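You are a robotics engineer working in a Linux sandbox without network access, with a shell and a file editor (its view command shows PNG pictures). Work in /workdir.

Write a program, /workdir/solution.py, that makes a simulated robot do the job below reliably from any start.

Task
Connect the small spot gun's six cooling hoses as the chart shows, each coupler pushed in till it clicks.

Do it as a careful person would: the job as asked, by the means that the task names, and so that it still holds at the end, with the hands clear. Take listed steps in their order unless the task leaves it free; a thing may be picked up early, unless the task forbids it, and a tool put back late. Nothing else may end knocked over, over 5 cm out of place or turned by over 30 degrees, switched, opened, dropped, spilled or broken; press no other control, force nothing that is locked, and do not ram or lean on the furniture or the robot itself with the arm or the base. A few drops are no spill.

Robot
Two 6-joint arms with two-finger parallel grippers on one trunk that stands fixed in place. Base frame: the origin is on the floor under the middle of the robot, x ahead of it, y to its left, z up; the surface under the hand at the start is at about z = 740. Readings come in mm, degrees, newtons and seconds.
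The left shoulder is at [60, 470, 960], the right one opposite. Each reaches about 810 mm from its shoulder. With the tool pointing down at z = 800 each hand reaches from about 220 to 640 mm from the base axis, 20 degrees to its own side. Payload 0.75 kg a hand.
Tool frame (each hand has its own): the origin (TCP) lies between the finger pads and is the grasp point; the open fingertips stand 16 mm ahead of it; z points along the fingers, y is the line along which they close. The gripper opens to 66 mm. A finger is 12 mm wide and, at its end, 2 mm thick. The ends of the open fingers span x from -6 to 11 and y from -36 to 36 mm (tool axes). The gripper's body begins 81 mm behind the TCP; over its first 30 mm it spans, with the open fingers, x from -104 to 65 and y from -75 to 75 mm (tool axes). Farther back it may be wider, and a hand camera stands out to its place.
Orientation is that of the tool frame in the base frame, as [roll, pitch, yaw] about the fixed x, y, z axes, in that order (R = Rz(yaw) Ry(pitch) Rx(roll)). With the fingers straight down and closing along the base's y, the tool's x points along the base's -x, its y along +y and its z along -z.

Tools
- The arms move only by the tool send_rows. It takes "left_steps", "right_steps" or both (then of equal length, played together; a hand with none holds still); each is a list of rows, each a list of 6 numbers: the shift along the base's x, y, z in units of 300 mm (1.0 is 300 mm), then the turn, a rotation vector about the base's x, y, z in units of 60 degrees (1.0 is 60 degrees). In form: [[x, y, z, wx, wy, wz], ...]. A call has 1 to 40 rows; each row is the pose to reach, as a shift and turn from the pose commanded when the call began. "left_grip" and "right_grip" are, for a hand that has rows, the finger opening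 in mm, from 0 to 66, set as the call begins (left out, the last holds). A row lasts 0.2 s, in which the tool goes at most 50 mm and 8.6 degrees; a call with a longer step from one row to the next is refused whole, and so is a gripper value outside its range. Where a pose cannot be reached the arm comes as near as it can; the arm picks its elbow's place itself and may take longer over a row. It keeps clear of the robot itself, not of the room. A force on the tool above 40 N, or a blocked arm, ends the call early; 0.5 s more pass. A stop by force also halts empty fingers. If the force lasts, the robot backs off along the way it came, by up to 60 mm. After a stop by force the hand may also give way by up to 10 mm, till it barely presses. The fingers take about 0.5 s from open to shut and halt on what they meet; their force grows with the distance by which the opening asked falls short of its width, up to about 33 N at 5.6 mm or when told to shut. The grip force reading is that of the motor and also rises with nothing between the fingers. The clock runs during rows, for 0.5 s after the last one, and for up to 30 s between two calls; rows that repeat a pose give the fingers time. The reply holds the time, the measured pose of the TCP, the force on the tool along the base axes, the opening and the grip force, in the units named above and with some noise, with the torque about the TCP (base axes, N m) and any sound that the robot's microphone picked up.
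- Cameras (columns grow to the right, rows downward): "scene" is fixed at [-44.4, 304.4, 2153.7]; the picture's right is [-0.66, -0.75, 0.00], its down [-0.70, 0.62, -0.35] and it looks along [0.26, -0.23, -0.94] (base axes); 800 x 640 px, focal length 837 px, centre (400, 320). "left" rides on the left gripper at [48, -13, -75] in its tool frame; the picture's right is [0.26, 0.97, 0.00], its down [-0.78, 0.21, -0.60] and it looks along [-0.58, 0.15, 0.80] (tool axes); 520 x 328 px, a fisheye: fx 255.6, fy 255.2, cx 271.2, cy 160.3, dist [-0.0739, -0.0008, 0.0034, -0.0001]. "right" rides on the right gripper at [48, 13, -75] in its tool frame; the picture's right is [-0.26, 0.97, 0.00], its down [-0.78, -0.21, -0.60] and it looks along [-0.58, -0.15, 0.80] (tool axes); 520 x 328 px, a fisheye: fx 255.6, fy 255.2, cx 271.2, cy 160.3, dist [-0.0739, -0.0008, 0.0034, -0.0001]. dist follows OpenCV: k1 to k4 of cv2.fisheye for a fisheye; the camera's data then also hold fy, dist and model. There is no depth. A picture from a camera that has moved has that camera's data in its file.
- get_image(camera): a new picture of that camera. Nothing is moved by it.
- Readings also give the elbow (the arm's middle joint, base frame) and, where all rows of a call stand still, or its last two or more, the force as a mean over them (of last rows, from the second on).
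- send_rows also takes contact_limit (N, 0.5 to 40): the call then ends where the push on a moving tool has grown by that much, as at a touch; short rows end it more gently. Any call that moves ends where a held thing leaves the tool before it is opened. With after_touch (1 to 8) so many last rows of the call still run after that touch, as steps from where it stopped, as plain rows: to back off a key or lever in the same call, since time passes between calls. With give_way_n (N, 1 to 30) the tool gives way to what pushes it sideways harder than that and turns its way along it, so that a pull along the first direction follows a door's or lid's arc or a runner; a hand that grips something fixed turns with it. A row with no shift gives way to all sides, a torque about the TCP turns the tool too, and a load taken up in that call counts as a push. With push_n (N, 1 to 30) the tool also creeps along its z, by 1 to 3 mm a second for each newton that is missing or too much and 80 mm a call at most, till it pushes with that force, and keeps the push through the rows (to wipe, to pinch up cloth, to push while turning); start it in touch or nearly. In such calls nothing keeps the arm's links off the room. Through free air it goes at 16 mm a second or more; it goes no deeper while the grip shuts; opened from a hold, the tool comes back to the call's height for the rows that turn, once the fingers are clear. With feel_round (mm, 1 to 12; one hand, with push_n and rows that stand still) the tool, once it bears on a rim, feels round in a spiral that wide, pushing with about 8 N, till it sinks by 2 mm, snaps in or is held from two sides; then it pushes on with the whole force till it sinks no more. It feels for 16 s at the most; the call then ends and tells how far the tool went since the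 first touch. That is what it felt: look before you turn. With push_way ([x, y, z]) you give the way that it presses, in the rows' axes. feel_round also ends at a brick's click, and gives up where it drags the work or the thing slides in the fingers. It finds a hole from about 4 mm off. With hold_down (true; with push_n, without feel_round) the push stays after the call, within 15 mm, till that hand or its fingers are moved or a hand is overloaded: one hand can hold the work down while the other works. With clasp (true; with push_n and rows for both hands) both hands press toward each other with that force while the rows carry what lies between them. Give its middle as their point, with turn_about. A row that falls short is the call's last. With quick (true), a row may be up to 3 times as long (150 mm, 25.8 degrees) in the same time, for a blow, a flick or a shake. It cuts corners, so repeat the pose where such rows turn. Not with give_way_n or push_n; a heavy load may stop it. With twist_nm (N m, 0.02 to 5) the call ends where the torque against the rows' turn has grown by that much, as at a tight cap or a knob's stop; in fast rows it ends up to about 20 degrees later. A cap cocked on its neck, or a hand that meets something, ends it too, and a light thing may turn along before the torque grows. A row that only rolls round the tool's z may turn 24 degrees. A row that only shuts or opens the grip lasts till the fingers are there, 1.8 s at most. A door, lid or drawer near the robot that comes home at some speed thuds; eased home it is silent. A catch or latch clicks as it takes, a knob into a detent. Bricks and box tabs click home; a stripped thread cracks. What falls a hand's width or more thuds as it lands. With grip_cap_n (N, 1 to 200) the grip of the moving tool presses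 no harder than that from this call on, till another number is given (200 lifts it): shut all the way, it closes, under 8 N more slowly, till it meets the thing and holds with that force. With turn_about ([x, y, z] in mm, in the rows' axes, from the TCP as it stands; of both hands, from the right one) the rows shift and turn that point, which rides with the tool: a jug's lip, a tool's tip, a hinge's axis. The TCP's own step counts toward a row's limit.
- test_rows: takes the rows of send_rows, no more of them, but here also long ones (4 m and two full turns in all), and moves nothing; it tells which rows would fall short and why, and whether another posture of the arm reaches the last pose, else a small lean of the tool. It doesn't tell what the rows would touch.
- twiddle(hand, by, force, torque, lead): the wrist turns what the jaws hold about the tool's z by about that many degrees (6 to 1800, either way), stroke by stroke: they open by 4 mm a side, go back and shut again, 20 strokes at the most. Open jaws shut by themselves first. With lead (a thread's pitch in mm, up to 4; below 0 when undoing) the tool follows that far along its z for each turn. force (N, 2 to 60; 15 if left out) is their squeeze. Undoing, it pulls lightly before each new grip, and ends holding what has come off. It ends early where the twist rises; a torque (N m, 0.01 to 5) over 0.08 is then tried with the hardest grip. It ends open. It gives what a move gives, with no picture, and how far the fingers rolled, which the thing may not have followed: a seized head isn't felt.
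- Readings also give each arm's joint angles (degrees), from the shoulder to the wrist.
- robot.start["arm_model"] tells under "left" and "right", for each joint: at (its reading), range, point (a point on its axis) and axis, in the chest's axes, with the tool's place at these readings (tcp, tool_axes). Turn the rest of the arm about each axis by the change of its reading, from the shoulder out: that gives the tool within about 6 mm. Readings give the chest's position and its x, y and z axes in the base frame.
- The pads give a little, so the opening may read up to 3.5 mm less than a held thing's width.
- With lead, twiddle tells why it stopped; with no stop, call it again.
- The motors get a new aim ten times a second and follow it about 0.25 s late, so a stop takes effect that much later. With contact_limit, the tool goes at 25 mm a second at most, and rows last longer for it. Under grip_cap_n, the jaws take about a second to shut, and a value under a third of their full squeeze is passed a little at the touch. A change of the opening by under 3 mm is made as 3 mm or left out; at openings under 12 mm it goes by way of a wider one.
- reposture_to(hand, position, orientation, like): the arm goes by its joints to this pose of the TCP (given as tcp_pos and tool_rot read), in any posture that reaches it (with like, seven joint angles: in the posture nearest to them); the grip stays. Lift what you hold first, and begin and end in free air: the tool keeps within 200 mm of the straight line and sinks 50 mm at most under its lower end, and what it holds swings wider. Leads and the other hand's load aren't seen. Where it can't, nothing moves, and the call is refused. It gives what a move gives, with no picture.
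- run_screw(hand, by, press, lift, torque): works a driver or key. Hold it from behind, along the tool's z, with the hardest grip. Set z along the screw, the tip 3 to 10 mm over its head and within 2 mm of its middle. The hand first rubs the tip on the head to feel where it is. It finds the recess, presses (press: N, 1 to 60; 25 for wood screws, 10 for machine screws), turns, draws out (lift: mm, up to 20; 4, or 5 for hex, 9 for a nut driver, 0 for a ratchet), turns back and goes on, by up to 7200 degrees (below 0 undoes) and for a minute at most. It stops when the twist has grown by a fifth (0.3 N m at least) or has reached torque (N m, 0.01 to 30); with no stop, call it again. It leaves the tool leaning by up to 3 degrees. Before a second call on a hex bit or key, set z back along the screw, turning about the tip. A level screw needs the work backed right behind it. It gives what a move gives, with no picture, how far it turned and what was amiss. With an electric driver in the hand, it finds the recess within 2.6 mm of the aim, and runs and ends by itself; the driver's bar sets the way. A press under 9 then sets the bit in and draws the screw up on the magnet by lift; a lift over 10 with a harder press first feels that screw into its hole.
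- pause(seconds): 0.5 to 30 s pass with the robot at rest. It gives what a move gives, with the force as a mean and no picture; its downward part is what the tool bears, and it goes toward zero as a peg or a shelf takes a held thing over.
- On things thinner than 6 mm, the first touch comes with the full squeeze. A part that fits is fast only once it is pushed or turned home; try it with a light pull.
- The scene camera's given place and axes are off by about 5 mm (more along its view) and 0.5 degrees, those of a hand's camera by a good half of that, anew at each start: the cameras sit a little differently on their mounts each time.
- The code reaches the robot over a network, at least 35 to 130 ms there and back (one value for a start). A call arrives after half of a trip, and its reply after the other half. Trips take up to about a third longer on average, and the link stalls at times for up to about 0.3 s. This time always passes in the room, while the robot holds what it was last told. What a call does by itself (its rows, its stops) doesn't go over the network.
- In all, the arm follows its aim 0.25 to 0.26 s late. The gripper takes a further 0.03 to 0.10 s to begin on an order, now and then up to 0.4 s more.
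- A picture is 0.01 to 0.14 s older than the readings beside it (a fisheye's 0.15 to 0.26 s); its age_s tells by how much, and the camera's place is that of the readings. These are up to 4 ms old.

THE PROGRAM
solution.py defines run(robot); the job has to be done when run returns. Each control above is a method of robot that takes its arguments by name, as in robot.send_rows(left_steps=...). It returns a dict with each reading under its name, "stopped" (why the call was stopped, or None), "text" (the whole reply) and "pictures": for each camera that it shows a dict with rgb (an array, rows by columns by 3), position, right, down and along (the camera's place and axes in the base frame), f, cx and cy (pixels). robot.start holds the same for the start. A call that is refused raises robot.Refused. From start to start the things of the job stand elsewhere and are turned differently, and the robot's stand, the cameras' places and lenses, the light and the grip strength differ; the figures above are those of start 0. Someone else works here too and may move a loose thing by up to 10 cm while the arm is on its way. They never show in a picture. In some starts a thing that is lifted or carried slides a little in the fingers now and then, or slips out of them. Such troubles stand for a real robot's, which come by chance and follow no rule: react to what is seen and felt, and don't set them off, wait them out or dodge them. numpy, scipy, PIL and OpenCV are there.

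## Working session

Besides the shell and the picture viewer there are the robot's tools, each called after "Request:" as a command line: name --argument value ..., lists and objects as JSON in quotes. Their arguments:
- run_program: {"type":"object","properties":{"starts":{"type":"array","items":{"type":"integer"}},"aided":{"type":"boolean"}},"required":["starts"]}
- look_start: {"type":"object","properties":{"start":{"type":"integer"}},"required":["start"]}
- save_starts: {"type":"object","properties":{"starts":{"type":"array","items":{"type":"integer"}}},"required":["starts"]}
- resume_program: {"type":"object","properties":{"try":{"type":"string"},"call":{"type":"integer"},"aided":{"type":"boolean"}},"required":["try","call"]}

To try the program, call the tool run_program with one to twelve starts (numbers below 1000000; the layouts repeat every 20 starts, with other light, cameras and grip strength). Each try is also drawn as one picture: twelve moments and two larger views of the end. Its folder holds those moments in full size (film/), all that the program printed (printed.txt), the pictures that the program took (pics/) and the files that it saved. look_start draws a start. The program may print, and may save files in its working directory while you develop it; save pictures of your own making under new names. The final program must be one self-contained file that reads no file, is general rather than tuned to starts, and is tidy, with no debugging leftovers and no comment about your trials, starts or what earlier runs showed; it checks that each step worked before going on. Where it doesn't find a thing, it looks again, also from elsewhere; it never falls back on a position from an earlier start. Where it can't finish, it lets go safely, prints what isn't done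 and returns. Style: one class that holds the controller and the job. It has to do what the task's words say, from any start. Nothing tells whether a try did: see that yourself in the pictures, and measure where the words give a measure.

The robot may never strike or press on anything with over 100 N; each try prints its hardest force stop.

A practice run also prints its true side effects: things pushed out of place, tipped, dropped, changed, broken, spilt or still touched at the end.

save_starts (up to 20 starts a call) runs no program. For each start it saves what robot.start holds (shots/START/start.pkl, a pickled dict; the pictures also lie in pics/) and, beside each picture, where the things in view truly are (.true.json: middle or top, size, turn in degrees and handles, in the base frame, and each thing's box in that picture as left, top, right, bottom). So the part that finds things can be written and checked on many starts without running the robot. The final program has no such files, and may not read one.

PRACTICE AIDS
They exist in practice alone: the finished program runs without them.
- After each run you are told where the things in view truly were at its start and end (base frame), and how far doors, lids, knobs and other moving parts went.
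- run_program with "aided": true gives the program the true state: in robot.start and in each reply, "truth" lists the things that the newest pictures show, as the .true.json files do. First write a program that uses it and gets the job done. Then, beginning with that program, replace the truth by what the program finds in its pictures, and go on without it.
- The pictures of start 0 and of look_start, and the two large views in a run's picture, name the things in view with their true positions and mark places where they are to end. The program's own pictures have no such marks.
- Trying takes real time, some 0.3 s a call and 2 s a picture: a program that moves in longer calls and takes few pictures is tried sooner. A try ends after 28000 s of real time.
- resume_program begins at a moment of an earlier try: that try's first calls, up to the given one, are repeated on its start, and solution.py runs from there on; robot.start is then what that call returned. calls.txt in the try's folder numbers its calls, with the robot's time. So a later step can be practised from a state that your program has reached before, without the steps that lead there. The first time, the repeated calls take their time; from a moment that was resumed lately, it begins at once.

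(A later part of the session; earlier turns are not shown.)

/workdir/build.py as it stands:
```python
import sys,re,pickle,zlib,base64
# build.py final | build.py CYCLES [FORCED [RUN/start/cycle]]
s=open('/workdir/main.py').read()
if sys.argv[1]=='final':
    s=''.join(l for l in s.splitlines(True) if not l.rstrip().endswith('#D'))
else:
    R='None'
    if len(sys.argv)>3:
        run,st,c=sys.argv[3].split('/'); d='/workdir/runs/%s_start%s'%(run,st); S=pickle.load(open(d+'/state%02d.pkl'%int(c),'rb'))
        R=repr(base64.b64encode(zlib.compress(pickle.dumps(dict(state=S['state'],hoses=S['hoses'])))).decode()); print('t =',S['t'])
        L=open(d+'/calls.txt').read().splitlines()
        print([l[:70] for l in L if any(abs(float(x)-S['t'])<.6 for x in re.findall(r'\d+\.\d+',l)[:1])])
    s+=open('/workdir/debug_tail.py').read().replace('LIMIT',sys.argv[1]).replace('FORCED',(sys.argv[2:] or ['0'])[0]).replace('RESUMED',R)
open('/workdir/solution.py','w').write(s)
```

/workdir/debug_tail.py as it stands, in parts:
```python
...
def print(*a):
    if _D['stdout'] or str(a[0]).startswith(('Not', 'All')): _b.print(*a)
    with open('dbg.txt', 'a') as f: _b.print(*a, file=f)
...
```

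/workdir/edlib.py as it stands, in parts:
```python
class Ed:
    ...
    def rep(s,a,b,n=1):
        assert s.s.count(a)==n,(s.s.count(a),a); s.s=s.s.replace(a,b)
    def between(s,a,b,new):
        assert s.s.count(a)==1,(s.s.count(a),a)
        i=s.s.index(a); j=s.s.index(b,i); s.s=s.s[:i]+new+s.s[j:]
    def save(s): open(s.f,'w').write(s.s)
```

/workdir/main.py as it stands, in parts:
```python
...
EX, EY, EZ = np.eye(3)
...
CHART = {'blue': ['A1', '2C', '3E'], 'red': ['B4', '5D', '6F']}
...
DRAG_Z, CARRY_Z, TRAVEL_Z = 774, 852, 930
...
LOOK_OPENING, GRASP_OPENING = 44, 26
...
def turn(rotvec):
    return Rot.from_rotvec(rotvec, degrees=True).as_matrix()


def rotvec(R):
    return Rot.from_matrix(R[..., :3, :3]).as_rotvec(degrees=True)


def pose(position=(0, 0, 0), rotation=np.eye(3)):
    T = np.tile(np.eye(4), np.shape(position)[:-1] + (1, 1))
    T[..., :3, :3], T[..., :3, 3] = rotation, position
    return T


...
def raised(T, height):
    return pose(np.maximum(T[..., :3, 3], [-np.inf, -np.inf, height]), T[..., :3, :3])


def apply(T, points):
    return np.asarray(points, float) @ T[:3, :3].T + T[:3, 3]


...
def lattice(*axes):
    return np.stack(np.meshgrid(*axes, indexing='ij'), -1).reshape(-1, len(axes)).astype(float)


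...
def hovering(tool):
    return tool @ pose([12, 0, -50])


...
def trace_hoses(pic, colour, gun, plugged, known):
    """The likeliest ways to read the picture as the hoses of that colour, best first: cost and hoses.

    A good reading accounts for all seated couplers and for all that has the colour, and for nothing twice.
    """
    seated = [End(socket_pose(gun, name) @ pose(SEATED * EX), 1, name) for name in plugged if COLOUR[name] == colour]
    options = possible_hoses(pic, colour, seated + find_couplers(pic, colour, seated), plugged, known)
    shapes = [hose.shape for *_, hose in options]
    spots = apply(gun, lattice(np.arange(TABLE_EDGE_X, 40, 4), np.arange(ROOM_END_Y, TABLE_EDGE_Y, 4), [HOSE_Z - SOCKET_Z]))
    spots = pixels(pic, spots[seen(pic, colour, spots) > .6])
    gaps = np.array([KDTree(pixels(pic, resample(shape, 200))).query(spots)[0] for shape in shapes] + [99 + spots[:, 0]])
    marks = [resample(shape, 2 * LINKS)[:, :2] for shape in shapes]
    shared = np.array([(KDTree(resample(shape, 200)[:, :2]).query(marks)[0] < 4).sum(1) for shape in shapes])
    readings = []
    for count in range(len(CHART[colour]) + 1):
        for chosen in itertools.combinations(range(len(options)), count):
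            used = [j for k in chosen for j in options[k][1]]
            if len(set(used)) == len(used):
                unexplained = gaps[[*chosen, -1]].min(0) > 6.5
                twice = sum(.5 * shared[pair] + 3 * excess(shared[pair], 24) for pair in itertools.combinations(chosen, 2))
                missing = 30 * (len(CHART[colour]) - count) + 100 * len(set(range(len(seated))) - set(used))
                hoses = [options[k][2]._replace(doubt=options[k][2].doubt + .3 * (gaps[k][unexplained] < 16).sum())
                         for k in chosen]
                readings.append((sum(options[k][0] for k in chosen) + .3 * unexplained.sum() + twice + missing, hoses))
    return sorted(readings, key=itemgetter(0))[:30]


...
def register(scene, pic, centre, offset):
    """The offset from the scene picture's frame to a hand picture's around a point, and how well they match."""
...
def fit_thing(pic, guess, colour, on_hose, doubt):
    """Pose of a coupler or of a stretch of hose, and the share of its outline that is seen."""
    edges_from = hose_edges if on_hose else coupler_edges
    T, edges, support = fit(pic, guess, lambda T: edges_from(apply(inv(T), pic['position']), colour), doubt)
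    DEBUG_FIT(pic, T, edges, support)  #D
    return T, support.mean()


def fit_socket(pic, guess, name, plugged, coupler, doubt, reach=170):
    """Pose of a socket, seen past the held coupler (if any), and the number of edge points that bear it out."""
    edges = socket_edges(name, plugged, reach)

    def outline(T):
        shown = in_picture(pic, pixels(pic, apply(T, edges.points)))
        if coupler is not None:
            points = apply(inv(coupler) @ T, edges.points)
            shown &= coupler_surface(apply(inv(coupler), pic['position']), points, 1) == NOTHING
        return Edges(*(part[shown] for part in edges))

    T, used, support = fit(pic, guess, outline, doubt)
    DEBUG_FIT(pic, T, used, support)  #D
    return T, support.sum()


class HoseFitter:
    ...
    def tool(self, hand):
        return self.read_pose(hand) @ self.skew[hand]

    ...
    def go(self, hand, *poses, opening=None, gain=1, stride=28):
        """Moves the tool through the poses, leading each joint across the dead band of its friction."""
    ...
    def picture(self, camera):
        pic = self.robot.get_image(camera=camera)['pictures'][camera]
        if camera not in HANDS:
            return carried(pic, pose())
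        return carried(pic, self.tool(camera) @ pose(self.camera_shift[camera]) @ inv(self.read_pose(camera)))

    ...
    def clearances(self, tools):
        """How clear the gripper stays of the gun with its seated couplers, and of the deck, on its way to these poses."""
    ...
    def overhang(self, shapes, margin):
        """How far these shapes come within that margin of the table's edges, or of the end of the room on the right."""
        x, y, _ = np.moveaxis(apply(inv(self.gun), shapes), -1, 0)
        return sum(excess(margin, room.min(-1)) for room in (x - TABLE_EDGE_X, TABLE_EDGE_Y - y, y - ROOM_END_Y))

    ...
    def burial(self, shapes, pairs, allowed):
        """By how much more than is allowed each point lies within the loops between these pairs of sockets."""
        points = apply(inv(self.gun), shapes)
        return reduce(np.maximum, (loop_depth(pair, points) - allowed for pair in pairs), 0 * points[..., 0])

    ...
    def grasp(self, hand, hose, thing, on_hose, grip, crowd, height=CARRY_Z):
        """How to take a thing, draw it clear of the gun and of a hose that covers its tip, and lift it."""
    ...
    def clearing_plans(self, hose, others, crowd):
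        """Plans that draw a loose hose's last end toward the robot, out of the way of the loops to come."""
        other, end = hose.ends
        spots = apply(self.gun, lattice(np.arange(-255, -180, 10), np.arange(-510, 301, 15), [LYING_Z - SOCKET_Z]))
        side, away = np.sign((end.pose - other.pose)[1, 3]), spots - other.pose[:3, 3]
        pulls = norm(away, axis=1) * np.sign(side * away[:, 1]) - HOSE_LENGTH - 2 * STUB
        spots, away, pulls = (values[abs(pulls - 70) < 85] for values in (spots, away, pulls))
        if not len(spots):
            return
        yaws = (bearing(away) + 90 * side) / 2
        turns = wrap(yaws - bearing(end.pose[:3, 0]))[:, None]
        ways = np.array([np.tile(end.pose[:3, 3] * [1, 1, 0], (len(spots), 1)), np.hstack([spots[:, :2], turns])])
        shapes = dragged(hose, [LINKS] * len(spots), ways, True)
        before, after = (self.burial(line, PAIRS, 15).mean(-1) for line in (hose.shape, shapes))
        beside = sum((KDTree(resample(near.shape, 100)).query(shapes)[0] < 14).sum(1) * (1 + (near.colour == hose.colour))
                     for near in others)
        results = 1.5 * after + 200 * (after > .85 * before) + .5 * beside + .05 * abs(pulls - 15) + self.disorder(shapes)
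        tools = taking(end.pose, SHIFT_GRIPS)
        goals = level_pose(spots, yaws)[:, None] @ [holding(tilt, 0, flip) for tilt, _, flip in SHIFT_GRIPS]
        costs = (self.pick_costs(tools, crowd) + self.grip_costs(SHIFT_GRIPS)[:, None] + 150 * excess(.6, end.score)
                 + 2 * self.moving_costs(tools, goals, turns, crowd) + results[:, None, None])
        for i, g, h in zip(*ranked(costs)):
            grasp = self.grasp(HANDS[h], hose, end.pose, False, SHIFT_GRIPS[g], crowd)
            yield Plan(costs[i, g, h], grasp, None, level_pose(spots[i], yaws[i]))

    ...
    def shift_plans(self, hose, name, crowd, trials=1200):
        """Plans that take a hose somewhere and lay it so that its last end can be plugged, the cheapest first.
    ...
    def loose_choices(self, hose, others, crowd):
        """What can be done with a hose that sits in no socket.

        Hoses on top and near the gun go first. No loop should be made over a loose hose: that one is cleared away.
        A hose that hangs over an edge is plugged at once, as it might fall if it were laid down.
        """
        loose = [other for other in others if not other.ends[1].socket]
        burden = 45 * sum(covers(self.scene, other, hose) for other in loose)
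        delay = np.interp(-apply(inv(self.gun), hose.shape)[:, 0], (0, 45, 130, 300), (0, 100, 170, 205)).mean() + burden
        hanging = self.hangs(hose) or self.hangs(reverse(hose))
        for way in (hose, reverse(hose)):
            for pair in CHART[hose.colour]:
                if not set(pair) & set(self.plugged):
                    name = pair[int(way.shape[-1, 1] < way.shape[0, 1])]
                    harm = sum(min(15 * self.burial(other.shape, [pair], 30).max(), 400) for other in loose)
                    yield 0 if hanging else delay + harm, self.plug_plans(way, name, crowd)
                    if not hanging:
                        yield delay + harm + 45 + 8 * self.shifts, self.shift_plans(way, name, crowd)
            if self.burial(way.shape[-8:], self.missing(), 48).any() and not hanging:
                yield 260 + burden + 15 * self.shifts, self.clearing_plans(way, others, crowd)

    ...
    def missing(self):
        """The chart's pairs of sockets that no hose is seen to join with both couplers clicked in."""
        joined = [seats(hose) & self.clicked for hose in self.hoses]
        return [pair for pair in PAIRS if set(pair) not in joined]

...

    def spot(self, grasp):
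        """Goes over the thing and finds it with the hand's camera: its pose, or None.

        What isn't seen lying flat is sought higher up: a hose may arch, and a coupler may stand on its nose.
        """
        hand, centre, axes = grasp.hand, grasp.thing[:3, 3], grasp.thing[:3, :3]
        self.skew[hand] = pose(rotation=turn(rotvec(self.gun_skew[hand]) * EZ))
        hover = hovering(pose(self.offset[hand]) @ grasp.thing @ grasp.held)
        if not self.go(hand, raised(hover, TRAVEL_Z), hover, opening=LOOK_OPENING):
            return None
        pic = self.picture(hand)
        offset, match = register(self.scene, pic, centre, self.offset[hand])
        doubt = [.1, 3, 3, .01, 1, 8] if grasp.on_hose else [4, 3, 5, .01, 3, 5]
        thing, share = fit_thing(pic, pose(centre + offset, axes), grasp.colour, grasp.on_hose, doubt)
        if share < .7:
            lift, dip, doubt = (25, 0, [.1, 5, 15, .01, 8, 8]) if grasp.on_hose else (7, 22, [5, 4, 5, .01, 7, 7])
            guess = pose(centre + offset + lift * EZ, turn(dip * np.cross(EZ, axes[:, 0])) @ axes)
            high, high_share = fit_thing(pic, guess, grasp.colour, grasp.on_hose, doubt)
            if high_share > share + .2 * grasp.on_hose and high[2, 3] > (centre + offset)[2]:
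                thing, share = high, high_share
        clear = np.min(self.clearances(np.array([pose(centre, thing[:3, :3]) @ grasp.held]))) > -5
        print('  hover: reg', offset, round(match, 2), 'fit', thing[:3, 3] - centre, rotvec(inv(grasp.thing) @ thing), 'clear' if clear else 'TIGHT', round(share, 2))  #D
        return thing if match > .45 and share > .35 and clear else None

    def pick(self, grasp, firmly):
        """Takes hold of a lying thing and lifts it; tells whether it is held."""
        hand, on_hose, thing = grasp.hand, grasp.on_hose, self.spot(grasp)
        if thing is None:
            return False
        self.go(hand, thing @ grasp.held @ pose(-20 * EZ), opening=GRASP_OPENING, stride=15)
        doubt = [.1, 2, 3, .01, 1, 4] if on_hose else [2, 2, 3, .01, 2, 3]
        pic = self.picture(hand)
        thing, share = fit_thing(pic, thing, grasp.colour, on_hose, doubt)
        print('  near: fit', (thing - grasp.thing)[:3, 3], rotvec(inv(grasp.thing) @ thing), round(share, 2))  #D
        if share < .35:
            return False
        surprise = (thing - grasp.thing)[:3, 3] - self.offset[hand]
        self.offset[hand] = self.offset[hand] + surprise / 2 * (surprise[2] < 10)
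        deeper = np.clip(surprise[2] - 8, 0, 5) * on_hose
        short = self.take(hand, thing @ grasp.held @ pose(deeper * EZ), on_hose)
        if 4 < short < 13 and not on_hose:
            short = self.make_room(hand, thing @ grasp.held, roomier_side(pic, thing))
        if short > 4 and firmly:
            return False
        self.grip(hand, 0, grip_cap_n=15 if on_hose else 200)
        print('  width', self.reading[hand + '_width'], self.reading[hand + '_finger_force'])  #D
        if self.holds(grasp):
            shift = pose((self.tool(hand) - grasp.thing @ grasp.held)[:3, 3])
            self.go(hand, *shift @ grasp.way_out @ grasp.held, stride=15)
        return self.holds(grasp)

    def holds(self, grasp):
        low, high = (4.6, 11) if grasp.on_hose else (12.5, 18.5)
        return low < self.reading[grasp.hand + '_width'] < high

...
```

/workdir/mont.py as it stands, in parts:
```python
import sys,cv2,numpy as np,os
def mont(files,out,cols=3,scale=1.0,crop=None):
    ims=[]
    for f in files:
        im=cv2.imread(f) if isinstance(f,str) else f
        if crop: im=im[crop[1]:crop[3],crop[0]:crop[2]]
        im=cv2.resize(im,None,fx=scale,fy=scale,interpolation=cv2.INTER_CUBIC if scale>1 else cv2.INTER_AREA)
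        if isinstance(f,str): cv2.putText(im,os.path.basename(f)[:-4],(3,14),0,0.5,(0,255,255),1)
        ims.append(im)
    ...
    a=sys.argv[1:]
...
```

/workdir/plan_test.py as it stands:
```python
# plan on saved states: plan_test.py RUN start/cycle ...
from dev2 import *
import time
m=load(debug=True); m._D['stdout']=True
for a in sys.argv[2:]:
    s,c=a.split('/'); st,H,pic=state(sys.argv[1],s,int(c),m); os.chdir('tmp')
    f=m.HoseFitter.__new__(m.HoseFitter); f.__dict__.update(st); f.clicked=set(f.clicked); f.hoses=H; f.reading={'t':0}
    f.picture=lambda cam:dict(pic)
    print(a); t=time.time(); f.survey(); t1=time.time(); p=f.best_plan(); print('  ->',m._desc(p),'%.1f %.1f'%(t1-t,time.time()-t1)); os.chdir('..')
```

```bash
cd /workdir && cat t45.py && python3 t45.py 022 023 024 025 031 | cut -c1-250 | head -50; cat summ.py
```

```text
# hose grips: outcome against what was seen
from dev2 import *
for run in sys.argv[1:]:
  for d in sorted(glob.glob('runs/%s_start*'%run)):
    for c in open(d+'/dbg.txt').read().split('\n== ')[1:]:
        h=c.split('\n')[0]
        if ' hose ' not in h: continue
        L=c.split('\n'); hv=[l for l in L if l.startswith('  hover')]; nr=[l for l in L if l.startswith('  near')]; w=[l for l in L if l.startswith('  width')]; at=[l for l in L if l.startswith('   at')]
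        if 'FAILED' in c:
            a=nums(hv[0]) if hv else []; b=nums(nr[0]) if nr else []
            print(d[5:].replace('start',''),h.split()[0],re.search(r'tilt.*?->',h).group(0)[:-2],'| m %.2f dz %.0f sh %.2f'%(a[3],a[6]-a[2],a[-1]) if a else '','| dz %.0f sh %.2f'%(b[2]-a[2],b[-1]) if b else '','| short %.1f'%-nums(at[-1])[2] if at else '',w[0] if w else '')
022_1 4 tilt 20 lean 0  | m 0.78 dz 0 sh 0.47 | dz 0 sh 0.00  
022_1 5 tilt 20 lean 0 flip  | m 0.61 dz 3 sh 0.50 | dz 2 sh 0.28  
022_1 6 tilt 0 lean 12 flip  | m 0.42 dz 0 sh 0.00   
022_1 7 tilt 20 lean 0  | m 0.70 dz -0 sh 0.44 | dz -0 sh 0.00  
022_1 8 tilt 20 lean 24  | m 0.02 dz 0 sh 0.00   
022_1 9 tilt 0 lean -12 flip  | m 0.82 dz 0 sh 0.17   
022_1 10 tilt 0 lean -12 flip  | m 0.73 dz 1 sh 0.08   
022_4 10 tilt 0 lean 0  | m 0.96 dz -0 sh 0.42 | dz -0 sh 0.33  
022_4 11 tilt 20 lean 12  | m 0.89 dz -0 sh 0.36 | dz -1 sh 0.33  
022_5 5 tilt 20 lean 12  | m 0.86 dz 0 sh 0.50 | dz 0 sh 0.00  
022_5 7 tilt 0 lean 0  | m 0.96 dz 0 sh 0.42 | dz 2 sh 0.22  
022_5 10 tilt 0 lean 12 flip  | m 0.38 dz -0 sh 0.47   
022_5 12 tilt 0 lean 0 flip  | m 0.48 dz -0 sh 0.12   
022_5 13 tilt 20 lean 12 flip  | m 0.29 dz 0 sh 0.09   
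022_5 14 tilt 20 lean 24 flip  | m 0.42 dz 0 sh 0.00   
022_5 15 tilt 20 lean -24 flip  | m 0.58 dz 2 sh 0.07   
022_5 16 tilt 0 lean 0  | m 0.59 dz -0 sh 0.03   
022_5 17 tilt 20 lean -12 flip  | m 0.64 dz 0 sh 0.13   
022_5 18 tilt 20 lean -12 flip  | m 0.42 dz 0 sh 0.00   
022_5 19 tilt 20 lean 0 flip  | m 0.37 dz 0 sh 0.02   
022_5 23 tilt 0 lean 12 flip  | m 0.42 dz 0 sh 0.00   
022_5 25 tilt 20 lean -12 flip  | m 0.48 dz 0 sh 0.00   
022_5 26 tilt 20 lean 0  | m 0.60 dz 0 sh 0.02   
022_5 27 tilt 0 lean -12 flip  | m 0.44 dz 1 sh 0.40   
022_5 28 tilt 20 lean 0 flip  | m 0.56 dz 2 sh 0.15   
022_5 29 tilt 20 lean 0  | m 0.52 dz 0 sh 0.50 | dz 1 sh 0.50 | short -0.4   width 0.0 18.8
022_5 30 tilt 20 lean -12 flip  | m 0.60 dz 4 sh 0.06   
022_5 31 tilt 0 lean 12 flip  | m 0.68 dz 0 sh 0.50 | dz 2 sh 0.50 | short 5.6   width 0.0 27.6
022_5 32 tilt 20 lean -12  | m 0.50 dz 0 sh 0.33   
022_5 33 tilt 20 lean 12  | m 0.94 dz 2 sh 0.39 | dz -0 sh 0.31  
022_5 34 tilt 0 lean 12 flip  | m 0.74 dz 0 sh 0.54 | dz 0 sh 0.50 | short 0.9   width 0.0 14.2
022_8 8 tilt 20 lean -12 flip  | m 0.67 dz -0 sh 0.50 | dz 5 sh 0.54 | short 0.6   width 6.1 12.9
022_8 11 tilt 20 lean -12  | m 0.21 dz -1 sh 0.15   
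022_8 12 tilt 20 lean -12  | m 0.54 dz 2 sh 0.50 | dz 3 sh 0.58 | short 3.7   width 11.8 13.1
022_8 20 tilt 20 lean -12 flip  | m 0.73 dz 2 sh 0.50 | dz 4 sh 0.69 | short 0.0   width 12.9 13.2
023_10 7 tilt 20 lean 0 flip  | m 0.60 dz 2 sh 0.92 | dz 2 sh 0.00  
023_13 3 tilt 20 lean 12  | m 0.69 dz 0 sh 0.50 | dz 0 sh 0.50 | short 3.0   width 4.6 16.5
023_14 22 tilt 20 lean 0  | m 0.64 dz 2 sh 0.81 | dz 3 sh 0.25  
023_14 23 tilt 20 lean 12 flip  | m 0.60 dz -0 sh 0.50 | dz 0 sh 0.50 | short 8.0   width 4.2 33.1
023_14 24 tilt 0 lean 12 flip  | m 0.92 dz 0 sh 0.50 | dz 0 sh 0.50 | short 1.8   width 2.2 16.7
023_14 34 tilt 20 lean 0 flip  | m 0.83 dz 1 sh 0.64 | dz 3 sh 0.36 | short -0.1   width 4.2 16.5
023_14 46 tilt 20 lean 0 flip  | m 0.75 dz 0 sh 0.50 | dz -0 sh 0.50 | short 0.1   width 0.4 32.6
023_14 49 tilt 0 lean 0  | m 0.87 dz -0 sh 0.50 | dz 1 sh 0.50 | short -0.7   width 0.4 29.5
023_15 20 tilt 20 lean 0  | m 0.80 dz 0 sh 0.39 | dz -0 sh 0.36 | short -0.2   width 3.5 17.0
023_17 14 tilt 20 lean -12 flip  | m 0.64 dz -0 sh 0.50 | dz -0 sh 0.50 | short -0.5   width 2.3 17.0
023_17 16 tilt 20 lean 0 flip  | m 0.67 dz 0 sh 0.23   
023_18 10 tilt 20 lean 0 flip  | m 0.83 dz 2 sh 0.86 | dz 3 sh 0.50 | short -0.1   width 4.6 16.8
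023_19 7 tilt 20 lean -12  | m 0.97 dz -3 sh 0.84 | dz -3 sh 0.90 | short 4.6   width 12.2 12.4
023_19 26 tilt 20 lean 0  | m 0.35 dz 0 sh 0.00   
023_19 27 tilt 0 lean -12  | m 0.90 dz 0 sh 0.50 | dz -0 sh 0.51 | short 1.1   width 0.5 22.6
import sys,re,glob,os
for d in sorted(glob.glob('runs/%s_start*'%sys.argv[1]),key=lambda d:int(d.split('start')[-1])):
    if len(sys.argv)>2 and d.split('start')[-1] not in sys.argv[2:]: continue
    out=[];T=open(d+'/dbg.txt').read()
    for c in T.split('\n== ')[1:]:
        h=c.split('\n')[0];n=h.split()[0]
        m=re.search(r"real=\d+ (-?\d+) (.)\w+ (.)\w+ \((-?\d+),(-?\d+)\) yaw \S+ (\w+) .*-> (\S+)",h)
        if not m: out.append(n+':none');continue
        s='%s:%s%s%s>%s'%(n,m[2].upper(),m[3],'h'*(m[6]=='hose'),m[7])
        k=len(re.findall('press 1 ',c));s+='x%d'%k if k>1 else ''
        for key,f in (('lodged','L'),("robot's b",'b'),('thud','t'),('blocked','B'),('REFUSED','R')): s+=('!'+f)*(key in c)
        if 'force on' in c.split('sight')[0]: s+='!f'
        if 'FAILED' in c:
            s+='['+('left' if 'left the tool' in c else 'plug' if k else 'sight' if 'sight' in c else 'grip' if 'width' in c else 'short' if ' at [' in c else 'look' if 'hover' in c else 'reach')+']'
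        out.append(s)
    print(d.split('_')[-1],'OK' if 'All six' in T else 'FAIL',' '.join(out))
```

```bash
cd /workdir && cat > e50.py <<'EOF'
from edlib import Ed
e=Ed('main.py')
e.rep("missing = 30 * (len(CHART[colour]) - count)","missing = 50 * (len(CHART[colour]) - count)")
e.rep("lattice(np.arange(-255, -180, 10), np.arange(-510, 301, 15)","lattice(np.arange(-240, -180, 10), np.arange(-510, 301, 15)")
e.rep('''def fit_socket(pic, guess''','''def seek_thing(pic, guess, colour, on_hose, doubt):
    """As fit_thing, but what isn't well seen is sought higher up: a hose may arch, a coupler may stand on its nose."""
    centre, axes, sight = guess[:3, 3], guess[:3, :3], pic['position'] - guess[:3, 3]
    thing, share = fit_thing(pic, guess, colour, on_hose, doubt)
    if on_hose:
        lifted = pose(centre + np.outer((12, 25, 38), sight / sight[2]), axes)
        margin, doubt = .15, [.1, 4, 6, .01, 8, 8]
    else:
        lifted = [pose(centre + 7 * EZ, turn(22 * np.cross(EZ, axes[:, 0])) @ axes)] * (abs(axes[2, 0]) < .15)
        margin, doubt = 0, np.add(doubt, [1, 1, 0, 0, 4, 2])
    for higher in lifted:
        if share < .7:
            high, high_share = fit_thing(pic, higher, colour, on_hose, doubt)
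            if high_share > share + margin and high[2, 3] > centre[2]:
                thing, share = high, high_share
    return thing, share


def fit_socket(pic, guess''')
e.between('''    def spot(self, grasp):''','''    def pick(self, grasp, firmly):''','''    def spot(self, grasp):
        """Goes over the thing till it lies between the fingers, and finds it with the hand's camera: its pose, or None."""
        hand, centre, axes = grasp.hand, grasp.thing[:3, 3], grasp.thing[:3, :3]
        self.skew[hand], offset = pose(rotation=turn(rotvec(self.gun_skew[hand]) * EZ)), self.offset[hand]
        for height in (TRAVEL_Z, 0):
            hover = hovering(pose(offset) @ grasp.thing @ grasp.held)
            if not self.go(hand, raised(hover, height), hover, opening=LOOK_OPENING):
                return None
            pic = self.picture(hand)
            offset, match = register(self.scene, pic, centre, self.offset[hand])
            print('  aside', apply(inv(self.tool(hand)), centre + offset)[1].round(1), round(match, 2))  #D
            if abs(apply(inv(self.tool(hand)), centre + offset)[1]) < 9:
                break
        doubt = [.1, 3, 3, .01, 1, 8] if grasp.on_hose else [4, 3, 5, .01, 3, 5]
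        thing, share = seek_thing(pic, pose(centre + offset, axes), grasp.colour, grasp.on_hose, doubt)
        clear = np.min(self.clearances(np.array([pose(centre, thing[:3, :3]) @ grasp.held]))) > -5
        print('  hover: reg', offset, round(match, 2), 'fit', thing[:3, 3] - centre, rotvec(inv(grasp.thing) @ thing), 'clear' if clear else 'TIGHT', round(share, 2))  #D
        return thing if share > .35 and match + .3 * share > .57 and clear else None

''')
e.rep("thing, share = fit_thing(pic, thing, grasp.colour, on_hose, doubt)","thing, share = (seek_thing if on_hose else fit_thing)(pic, thing, grasp.colour, on_hose, doubt)")
e.rep("if 4 < short < 13 and not on_hose:","if 4 < short < 13 and not on_hose and not self.overhang(grasp.thing[None, :3, 3], 30):")
e.rep("low, high = (4.6, 11) if grasp.on_hose","low, high = (3.5, 8.5) if grasp.on_hose")
e.rep('''            if self.burial(way.shape[-8:], self.missing(), 48).any() and not hanging:
''','''            if self.overhang(way.shape[-1:], 14) and not hanging:
                name = CHART[hose.colour][1][int(way.shape[-1, 1] < way.shape[0, 1])]
                yield -150 + 80 * (self.shifts + len(self.failures)), self.shift_plans(way, name, crowd)
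            if self.burial(way.shape[-8:], self.missing(), 48).any() and not hanging:
''')
e.save()
EOF
python3 e50.py && cat edlib.py && grep -n "def pick" main.py && python3 plan_test.py 031 67/1 && python3 summ.py 031 71
```

```text
class Ed:
    def __init__(s,f): s.f=f; s.s=open(f).read()
    def rep(s,a,b,n=1):
        assert s.s.count(a)==n,(s.s.count(a),a); s.s=s.s.replace(a,b)
    def between(s,a,b,new):
        assert s.s.count(a)==1,(s.s.count(a),a)
        i=s.s.index(a); j=s.s.index(b,i); s.s=s.s[:i]+new+s.s[j:]
    def save(s): open(s.f,'w').write(s.s)
992:    def pick_costs(self, tools, crowd):
1323:    def pick(self, grasp, firmly):
67/1
  blue [-15, -3, -2, -2] [[((276, 354), 0.75), ((271, -144), 0.72), 17], [((244, 141), 0.73), ((250, -356), 0.67), 17], [((297, -402), 0.68), ((312, 96), 0.67), 19]]
  red [23, 35, 38, 38] [[((354, 342), 0.87), ((326, -143), 0.81), 15], [((474, 260), 0.78), ((460, -237), 0.76), 24], [((487, 117), 0.66), ((550, -376), 0.0), 51]]
    option 260 clear [ 326. -143.] 28 right red (326,-143) yaw -110 end tilt 20 lean -12 -> ~ (270,-196) yaw -94
    option 260 clear [354. 342.] 26 left red (354,342) yaw 102 end tilt 20 lean 0 -> ~ (267,389) yaw 93
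    option 260 clear [ 460. -237.] 121 right red (460,-237) yaw -93 end tilt 0 lean 24 flip -> ~ (270,-196) yaw -102
    option 260 clear [474. 260.] 106 left red (474,260) yaw 88 end tilt 0 lean -35 flip -> ~ (248,313) yaw 101
    option 260 clear [ 550. -376.] 202 right red (550,-376) yaw -82 end tilt 20 lean 12 flip -> ~ (271,-421) yaw -101
    option 260 clear [487. 117.] 196 left red (487,117) yaw 94 end tilt 20 lean -35 flip -> ~ (279,29) yaw 107
  -> 286 left red (354,342) yaw 102 end tilt 20 lean 0 -> ~ (267,389) yaw 93 3.8 0.7
start71 FAIL 1:Lr>~ 2:Rr>~ 3:Rr>~ 4:Rr>F 5:Rr>6 6:Lr>~ 7:Lb>3 8:Rbh>~[grip] 9:Rbh>~[grip] 10:Rbh>~[look] 11:Lbh>~[look] 12:Lbh>~[look] 13:Rbh>~!t 14:Rb>E 15:Lr>B 16:Rr>4 17:Lb>2 18:Rb>Cx2 19:Rb>1 20:Lb>A 21:none 22:none 23:none 24:none 25:none 26:none
```

```bash
cd /workdir && python3 plan_test.py 031 71/6 71/7 71/8 71/9 | cut -c1-220 && python3 mont.py 2 0.9 runs/031_start71/top0{6,7,8,9}.jpg
```

```text
71/6
  blue [-31, -24, -22, -15] [[((272, 164), 0.83), ((292, -337), 0.79), 12], [((302, 253), 0.86), ((308, -249), 0.57), 17], [((354, 199), 0.86), ((357, -304), 0.51), 15]]
  red [-103, -89, -82, -82] [['F', '6', 7], [((461, 62), 0.92), ((265, -394), 0.88), 5], [((274, 316), 0.91), ((328, -182), 0.71), 6]]
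    option 260 clear [461.  62.] 17 left red (461,62) yaw 58 end tilt 0 lean -12 flip -> ~ (332,119) yaw 86
    option 274 plug_ [ 265. -394.] 98 right red (265,-394) yaw -98 end tilt 28 lean 0 -> 4 0
    option 274 plug_ [461.  62.] 17 left red (461,62) yaw 58 end tilt 12 lean -10 -> B 0
  -> 277 left red (461,62) yaw 58 end tilt 0 lean -12 flip -> ~ (332,119) yaw 86 3.9 0.2
71/7
  blue [-32, -25, -15, -15] [[((292, -337), 0.84), ((272, 164), 0.82), 14], [((354, 198), 0.85), ((357, -304), 0.51), 11], [((302, 254), 0.86), ((308, -248), 0.79), 26]]
  red [-104, -84, -84, -65] [['F', '6', 7], [((330, 101), 0.93), ((262, -396), 0.88), 6], [((274, 316), 0.91), ((328, -182), 0.84), 6]]
    option 180 plug_ [ 357. -304.] 67 right blue (357,-304) yaw -90 end tilt 28 lean 10 -> 1 24
    option 180 plug_ [ 357. -304.] 32 right blue (357,-304) yaw -90 end tilt 28 lean 10 -> C 0
    option 180 plug_ [ 357. -304.] 40 right blue (357,-304) yaw -90 end tilt 20 lean 0 -> E 0
    option 180 plug_ [354. 198.] 42 left blue (354,198) yaw 88 end tilt 20 lean 0 -> A 0
    option 180 plug_ [354. 198.] 28 left blue (354,198) yaw 88 end tilt 20 lean 0 -> 2 -24
    option 180 plug_ [354. 198.] 16 left blue (354,198) yaw 88 end tilt 28 lean 0 -> 3 -24
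  -> 196 left blue (354,198) yaw 88 end tilt 28 lean 0 -> 3 -24 3.8 0.2
71/8
  blue [-22, -3, -3, -3] [[((292, -337), 0.84), ((272, 164), 0.83), 16], [((302, 253), 0.86), ((307, -248), 0.78), 27], ['3', ((347, -282), 0.0), 23]]
  red [-103, -84, -83, -64] [['F', '6', 9], [((315, 101), 0.93), ((248, -394), 0.88), 4], [((270, 316), 0.92), ((322, -182), 0.83), 4]]
    option -150 shift [ 248. -394.] 4 right red (248,-394) yaw -96 end tilt 20 lean -12 flip -> ~ (291,-430) yaw -94
  -> -146 right red (248,-394) yaw -96 end tilt 20 lean -12 flip -> ~ (291,-430) yaw -94 4.0 0.7
71/9
  blue [-22, -5, -4, -2] [[((292, -337), 0.84), ((272, 164), 0.83), 17], [((302, 253), 0.86), ((307, -248), 0.78), 27], ['3', ((351, -282), 0.0), 23]]
  red [-103, -84, -83, -64] [['F', '6', 9], [((315, 101), 0.93), ((248, -394), 0.88), 5], [((321, -182), 0.85), ((269, 316), 0.92), 5]]
    option -100 plug_ [ 351. -282.] 108 right blue (351,-282) yaw -81 end tilt 20 lean -20 -> E 0
    option -80 shift [ 351. -282.] 12 right blue (364,14) yaw -170 hose tilt 20 lean 0 flip -> ~ (402,-47) yaw -106
    option -70 shift [ 248. -394.] 5 right red (248,-394) yaw -96 end tilt 20 lean -12 -> ~ (296,-412) yaw -98
  -> -68 right blue (364,14) yaw -170 hose tilt 20 lean 0 flip -> ~ (402,-47) yaw -106 3.9 1.3
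```

View /workdir/v/m.png

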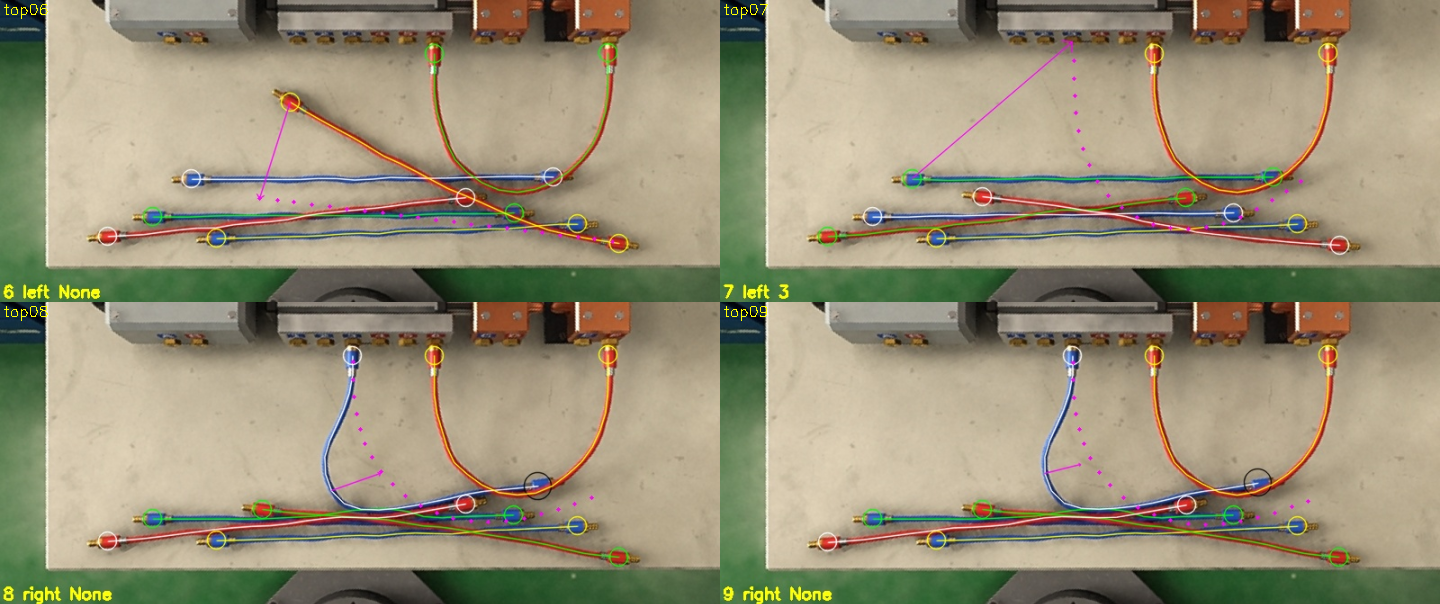

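```bash
cd /workdir && sed -i 's/yield -150 + 80 \* (self.shifts/yield -160 + 40 * (self.shifts/' main.py && grep -n "yield -160" main.py && python3 build.py 50 && python3 -c "import ast;ast.parse(open('solution.py').read())"
```

```text
1239:                yield -160 + 40 * (self.shifts + len(self.failures)), self.shift_plans(way, name, crowd)
```

Request:
run_program --starts '[81,82,84,85,86,87,88,89,90,91,94,99]'

```text
start 81: the program crashed; ended at 56 s after 32 calls; force stops 0; side effects: none; picture: runs/032_start81/film.png
truly, at the start (base frame, mm): blue cooling hose middle [221.0, -20.0, 745.0]; blue hose coupler middle [229.0, 230.0, 748.0], turned -2.0 degrees; blue hose coupler middle [213.0, -270.0, 748.0], turned -2.0 degrees; blue cooling hose middle [287.0, 53.0, 745.0]; blue hose coupler middle [293.0, 303.0, 748.0], turned -1.0 degrees; blue hose coupler middle [282.0, -197.0, 748.0], turned -1.0 degrees; blue cooling hose middle [302.0, -81.0, 745.0]; blue hose coupler middle [316.0, 168.0, 748.0], turned -3.0 degrees; blue hose coupler middle [288.0, -331.0, 748.0], turned -3.0 degrees; red cooling hose middle [356.0, 68.0, 745.0]; red hose coupler middle [356.0, 318.0, 748.0], turned 0.0 degrees; red hose coupler middle [356.0, -182.0, 748.0], turned 0.0 degrees; red cooling hose middle [398.0, -69.0, 745.0]; red hose coupler middle [388.0, 180.0, 748.0], turned 3.0 degrees; red hose coupler middle [408.0, -319.0, 748.0], turned 3.0 degrees; red cooling hose middle [469.0, 143.0, 745.0]
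truly, at the end (base frame, mm): blue cooling hose middle [221.0, -20.0, 745.0]; blue hose coupler middle [229.0, 230.0, 748.0], turned -2.0 degrees; blue hose coupler middle [213.0, -270.0, 748.0], turned -2.0 degrees; blue cooling hose middle [287.0, 53.0, 745.0]; blue hose coupler middle [293.0, 303.0, 748.0], turned -1.0 degrees; blue hose coupler middle [282.0, -197.0, 748.0], turned -1.0 degrees; blue cooling hose middle [302.0, -81.0, 745.0]; blue hose coupler middle [316.0, 168.0, 748.0], turned -3.0 degrees; blue hose coupler middle [288.0, -331.0, 748.0], turned -3.0 degrees; red cooling hose middle [356.0, 68.0, 745.0]; red hose coupler middle [356.0, 318.0, 748.0], turned 0.0 degrees; red hose coupler middle [356.0, -182.0, 748.0], turned 0.0 degrees; red cooling hose middle [398.0, -69.0, 745.0]; red hose coupler middle [388.0, 180.0, 748.0], turned 3.0 degrees; red hose coupler middle [408.0, -319.0, 748.0], turned 3.0 degrees; red cooling hose middle [469.0, 143.0, 745.0]
Traceback (most recent call last):
  File "solution.py", line 1653, in run
    try: s.run(); _top(s, None)
         ~~~~~^^
  File "solution.py", line 1531, in run
    if not self.carry_out(plan):
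           ~~~~~~~~~~~~~~^^^^^^
  File "solution.py", line 1495, in carry_out
    if not (self.unplug(grasp) if grasp.seat else self.pick(grasp, firmly=bool(name))):
                                                  ~~~~~~~~~^^^^^^^^^^^^^^^^^^^^^^^^^^
  File "solution.py", line 1325, in pick
    hand, on_hose, thing = grasp.hand, grasp.on_hose, self.spot(grasp)
                                                      ~~~~~~~~~^^^^^^^
  File "solution.py", line 1318, in spot
    thing, share = seek_thing(pic, pose(centre + offset, axes), grasp.colour, grasp.on_hose, doubt)
                   ~~~~~~~~~~^^^^^^^^^^^^^^^^^^^^^^^^^^^^^^^^^^^^^^^^^^^^^^^^^^^^^^^^^^^^^^^^^^^^^^
  File "solution.py", line 757, in seek_thing
    lifted = [pose(centre + 7 * EZ, turn(22 * np.cross(EZ, axes[:, 0])) @ axes)] * (abs(axes[2, 0]) < .15)
             ~~~~~~~~~~~~~~~~~~~~~~~~~~~~~~~~~~~~~~~~~~~~~~~~~~~~~~~~~~~~~~~~~~~~^~~~~~~~~~~~~~~~~~~~~~~~~
TypeError: can't multiply sequence by non-int of type 'numpy.bool'

start 82: the program crashed; ended at 56 s after 34 calls; force stops 0; side effects: none; picture: runs/032_start82/film.png
truly, at the start (base frame, mm): blue cooling hose middle [262.0, -101.0, 745.0]; blue hose coupler middle [249.0, 149.0, 748.0], turned 3.0 degrees; blue hose coupler middle [275.0, -351.0, 748.0], turned 3.0 degrees; blue cooling hose middle [305.0, 81.0, 745.0]; blue hose coupler middle [336.0, 329.0, 748.0], turned -7.0 degrees; blue hose coupler middle [278.0, -167.0, 748.0], turned -7.0 degrees; blue cooling hose middle [312.0, -88.0, 747.0]; blue hose coupler middle [275.0, 159.0, 749.0], turned -74.0 degrees; blue hose coupler middle [328.0, -337.0, 748.0], turned 5.0 degrees; red cooling hose middle [384.0, 109.0, 745.0]; red hose coupler middle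 [446.0, 351.0, 748.0], turned -17.0 degrees; red hose coupler middle [335.0, -136.0, 748.0], turned -12.0 degrees; red cooling hose middle [470.0, -122.0, 745.0]; red hose coupler middle [467.0, 128.0, 748.0], turned 1.0 degrees; red hose coupler middle [474.0, -372.0, 748.0], turned 1.0 degrees; red cooling hose middle [427.0, -91.0, 745.0]
truly, at the end (base frame, mm): blue cooling hose middle [262.0, -101.0, 745.0]; blue hose coupler middle [249.0, 149.0, 748.0], turned 3.0 degrees; blue hose coupler middle [275.0, -351.0, 748.0], turned 3.0 degrees; blue cooling hose middle [305.0, 81.0, 745.0]; blue hose coupler middle [336.0, 329.0, 748.0], turned -7.0 degrees; blue hose coupler middle [278.0, -167.0, 748.0], turned -7.0 degrees; blue cooling hose middle [312.0, -88.0, 747.0]; blue hose coupler middle [275.0, 159.0, 749.0], turned -74.0 degrees; blue hose coupler middle [328.0, -337.0, 748.0], turned 5.0 degrees; red cooling hose middle [384.0, 109.0, 745.0]; red hose coupler middle [446.0, 351.0, 748.0], turned -17.0 degrees; red hose coupler middle [335.0, -136.0, 748.0], turned -12.0 degrees; red cooling hose middle [470.0, -122.0, 745.0]; red hose coupler middle [467.0, 128.0, 748.0], turned 1.0 degrees; red hose coupler middle [474.0, -372.0, 748.0], turned 1.0 degrees; red cooling hose middle [427.0, -91.0, 745.0]
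Traceback (most recent call last):
  File "solution.py", line 1653, in run
    try: s.run(); _top(s, None)
         ~~~~~^^
  File "solution.py", line 1531, in run
    if not self.carry_out(plan):
           ~~~~~~~~~~~~~~^^^^^^
  File "solution.py", line 1495, in carry_out
    if not (self.unplug(grasp) if grasp.seat else self.pick(grasp, firmly=bool(name))):
                                                  ~~~~~~~~~^^^^^^^^^^^^^^^^^^^^^^^^^^
  File "solution.py", line 1325, in pick
    hand, on_hose, thing = grasp.hand, grasp.on_hose, self.spot(grasp)
                                                      ~~~~~~~~~^^^^^^^
  File "solution.py", line 1318, in spot
    thing, share = seek_thing(pic, pose(centre + offset, axes), grasp.colour, grasp.on_hose, doubt)
                   ~~~~~~~~~~^^^^^^^^^^^^^^^^^^^^^^^^^^^^^^^^^^^^^^^^^^^^^^^^^^^^^^^^^^^^^^^^^^^^^^
  File "solution.py", line 757, in seek_thing
    lifted = [pose(centre + 7 * EZ, turn(22 * np.cross(EZ, axes[:, 0])) @ axes)] * (abs(axes[2, 0]) < .15)
             ~~~~~~~~~~~~~~~~~~~~~~~~~~~~~~~~~~~~~~~~~~~~~~~~~~~~~~~~~~~~~~~~~~~~^~~~~~~~~~~~~~~~~~~~~~~~~
TypeError: can't multiply sequence by non-int of type 'numpy.bool'

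start 84: the program crashed; ended at 54 s after 34 calls; force stops 0; side effects: none; picture: runs/032_start84/film.png
truly, at the start (base frame, mm): blue cooling hose middle [238.0, -33.0, 745.0]; blue hose coupler middle [213.0, 216.0, 748.0], turned 6.0 degrees; blue hose coupler middle [263.0, -282.0, 748.0], turned 6.0 degrees; blue cooling hose middle [255.0, 111.0, 745.0]; blue hose coupler middle [232.0, 360.0, 748.0], turned 5.0 degrees; blue hose coupler middle [277.0, -139.0, 748.0], turned 5.0 degrees; blue cooling hose middle [351.0, -161.0, 745.0]; blue hose coupler middle [302.0, 84.0, 748.0], turned 8.0 degrees; blue hose coupler middle [404.0, -405.0, 748.0], turned 7.0 degrees; red cooling hose middle [372.0, -71.0, 747.0]; red hose coupler middle [431.0, 171.0, 748.0], turned -11.0 degrees; red hose coupler middle [301.0, -310.0, 749.0], turned 168.0 degrees; red cooling hose middle [352.0, 31.0, 748.0]; red hose coupler middle [314.0, 278.0, 748.0], turned 7.0 degrees; red hose coupler middle [400.0, -214.0, 749.0], turned -75.0 degrees; red cooling hose middle [464.0, 138.0, 745.0]
truly, at the end (base frame, mm): blue cooling hose middle [238.0, -33.0, 745.0]; blue hose coupler middle [213.0, 216.0, 748.0], turned 6.0 degrees; blue hose coupler middle [263.0, -282.0, 748.0], turned 6.0 degrees; blue cooling hose middle [255.0, 111.0, 745.0]; blue hose coupler middle [232.0, 360.0, 748.0], turned 5.0 degrees; blue hose coupler middle [277.0, -139.0, 748.0], turned 5.0 degrees; blue cooling hose middle [351.0, -161.0, 745.0]; blue hose coupler middle [302.0, 84.0, 748.0], turned 8.0 degrees; blue hose coupler middle [404.0, -405.0, 748.0], turned 7.0 degrees; red cooling hose middle [372.0, -71.0, 747.0]; red hose coupler middle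 [431.0, 171.0, 748.0], turned -11.0 degrees; red hose coupler middle [301.0, -310.0, 749.0], turned 168.0 degrees; red cooling hose middle [352.0, 31.0, 748.0]; red hose coupler middle [314.0, 278.0, 748.0], turned 7.0 degrees; red hose coupler middle [400.0, -214.0, 749.0], turned -75.0 degrees; red cooling hose middle [464.0, 138.0, 745.0]
Traceback (most recent call last):
  File "solution.py", line 1653, in run
    try: s.run(); _top(s, None)
         ~~~~~^^
  File "solution.py", line 1531, in run
    if not self.carry_out(plan):
           ~~~~~~~~~~~~~~^^^^^^
  File "solution.py", line 1495, in carry_out
    if not (self.unplug(grasp) if grasp.seat else self.pick(grasp, firmly=bool(name))):
                                                  ~~~~~~~~~^^^^^^^^^^^^^^^^^^^^^^^^^^
  File "solution.py", line 1325, in pick
    hand, on_hose, thing = grasp.hand, grasp.on_hose, self.spot(grasp)
                                                      ~~~~~~~~~^^^^^^^
  File "solution.py", line 1318, in spot
    thing, share = seek_thing(pic, pose(centre + offset, axes), grasp.colour, grasp.on_hose, doubt)
                   ~~~~~~~~~~^^^^^^^^^^^^^^^^^^^^^^^^^^^^^^^^^^^^^^^^^^^^^^^^^^^^^^^^^^^^^^^^^^^^^^
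  File "solution.py", line 757, in seek_thing
    lifted = [pose(centre + 7 * EZ, turn(22 * np.cross(EZ, axes[:, 0])) @ axes)] * (abs(axes[2, 0]) < .15)
             ~~~~~~~~~~~~~~~~~~~~~~~~~~~~~~~~~~~~~~~~~~~~~~~~~~~~~~~~~~~~~~~~~~~~^~~~~~~~~~~~~~~~~~~~~~~~~
TypeError: can't multiply sequence by non-int of type 'numpy.bool'

start 85: the program crashed; ended at 54 s after 32 calls; force stops 0; side effects: none; picture: runs/032_start85/film.png
truly, at the start (base frame, mm): blue cooling hose middle [310.0, -26.0, 749.0]; blue hose coupler middle [389.0, 205.0, 749.0], turned 154.0 degrees; blue hose coupler middle [296.0, -273.0, 748.0], turned 0.0 degrees; blue cooling hose middle [296.0, 171.0, 745.0]; blue hose coupler middle [272.0, 420.0, 748.0], turned 1.0 degrees; blue hose coupler middle [323.0, -77.0, 748.0], turned 3.0 degrees; blue cooling hose middle [351.0, -13.0, 745.0]; blue hose coupler middle [357.0, 237.0, 748.0], turned 6.0 degrees; blue hose coupler middle [347.0, -263.0, 748.0], turned 1.0 degrees; red cooling hose middle [406.0, 184.0, 745.0]; red hose coupler middle [420.0, 434.0, 748.0], turned -2.0 degrees; red hose coupler middle [392.0, -65.0, 748.0], turned -3.0 degrees; red cooling hose middle [471.0, -109.0, 745.0]; red hose coupler middle [486.0, 140.0, 748.0], turned 15.0 degrees; red hose coupler middle [427.0, -355.0, 748.0], turned -12.0 degrees; red cooling hose middle [436.0, -113.0, 747.0]
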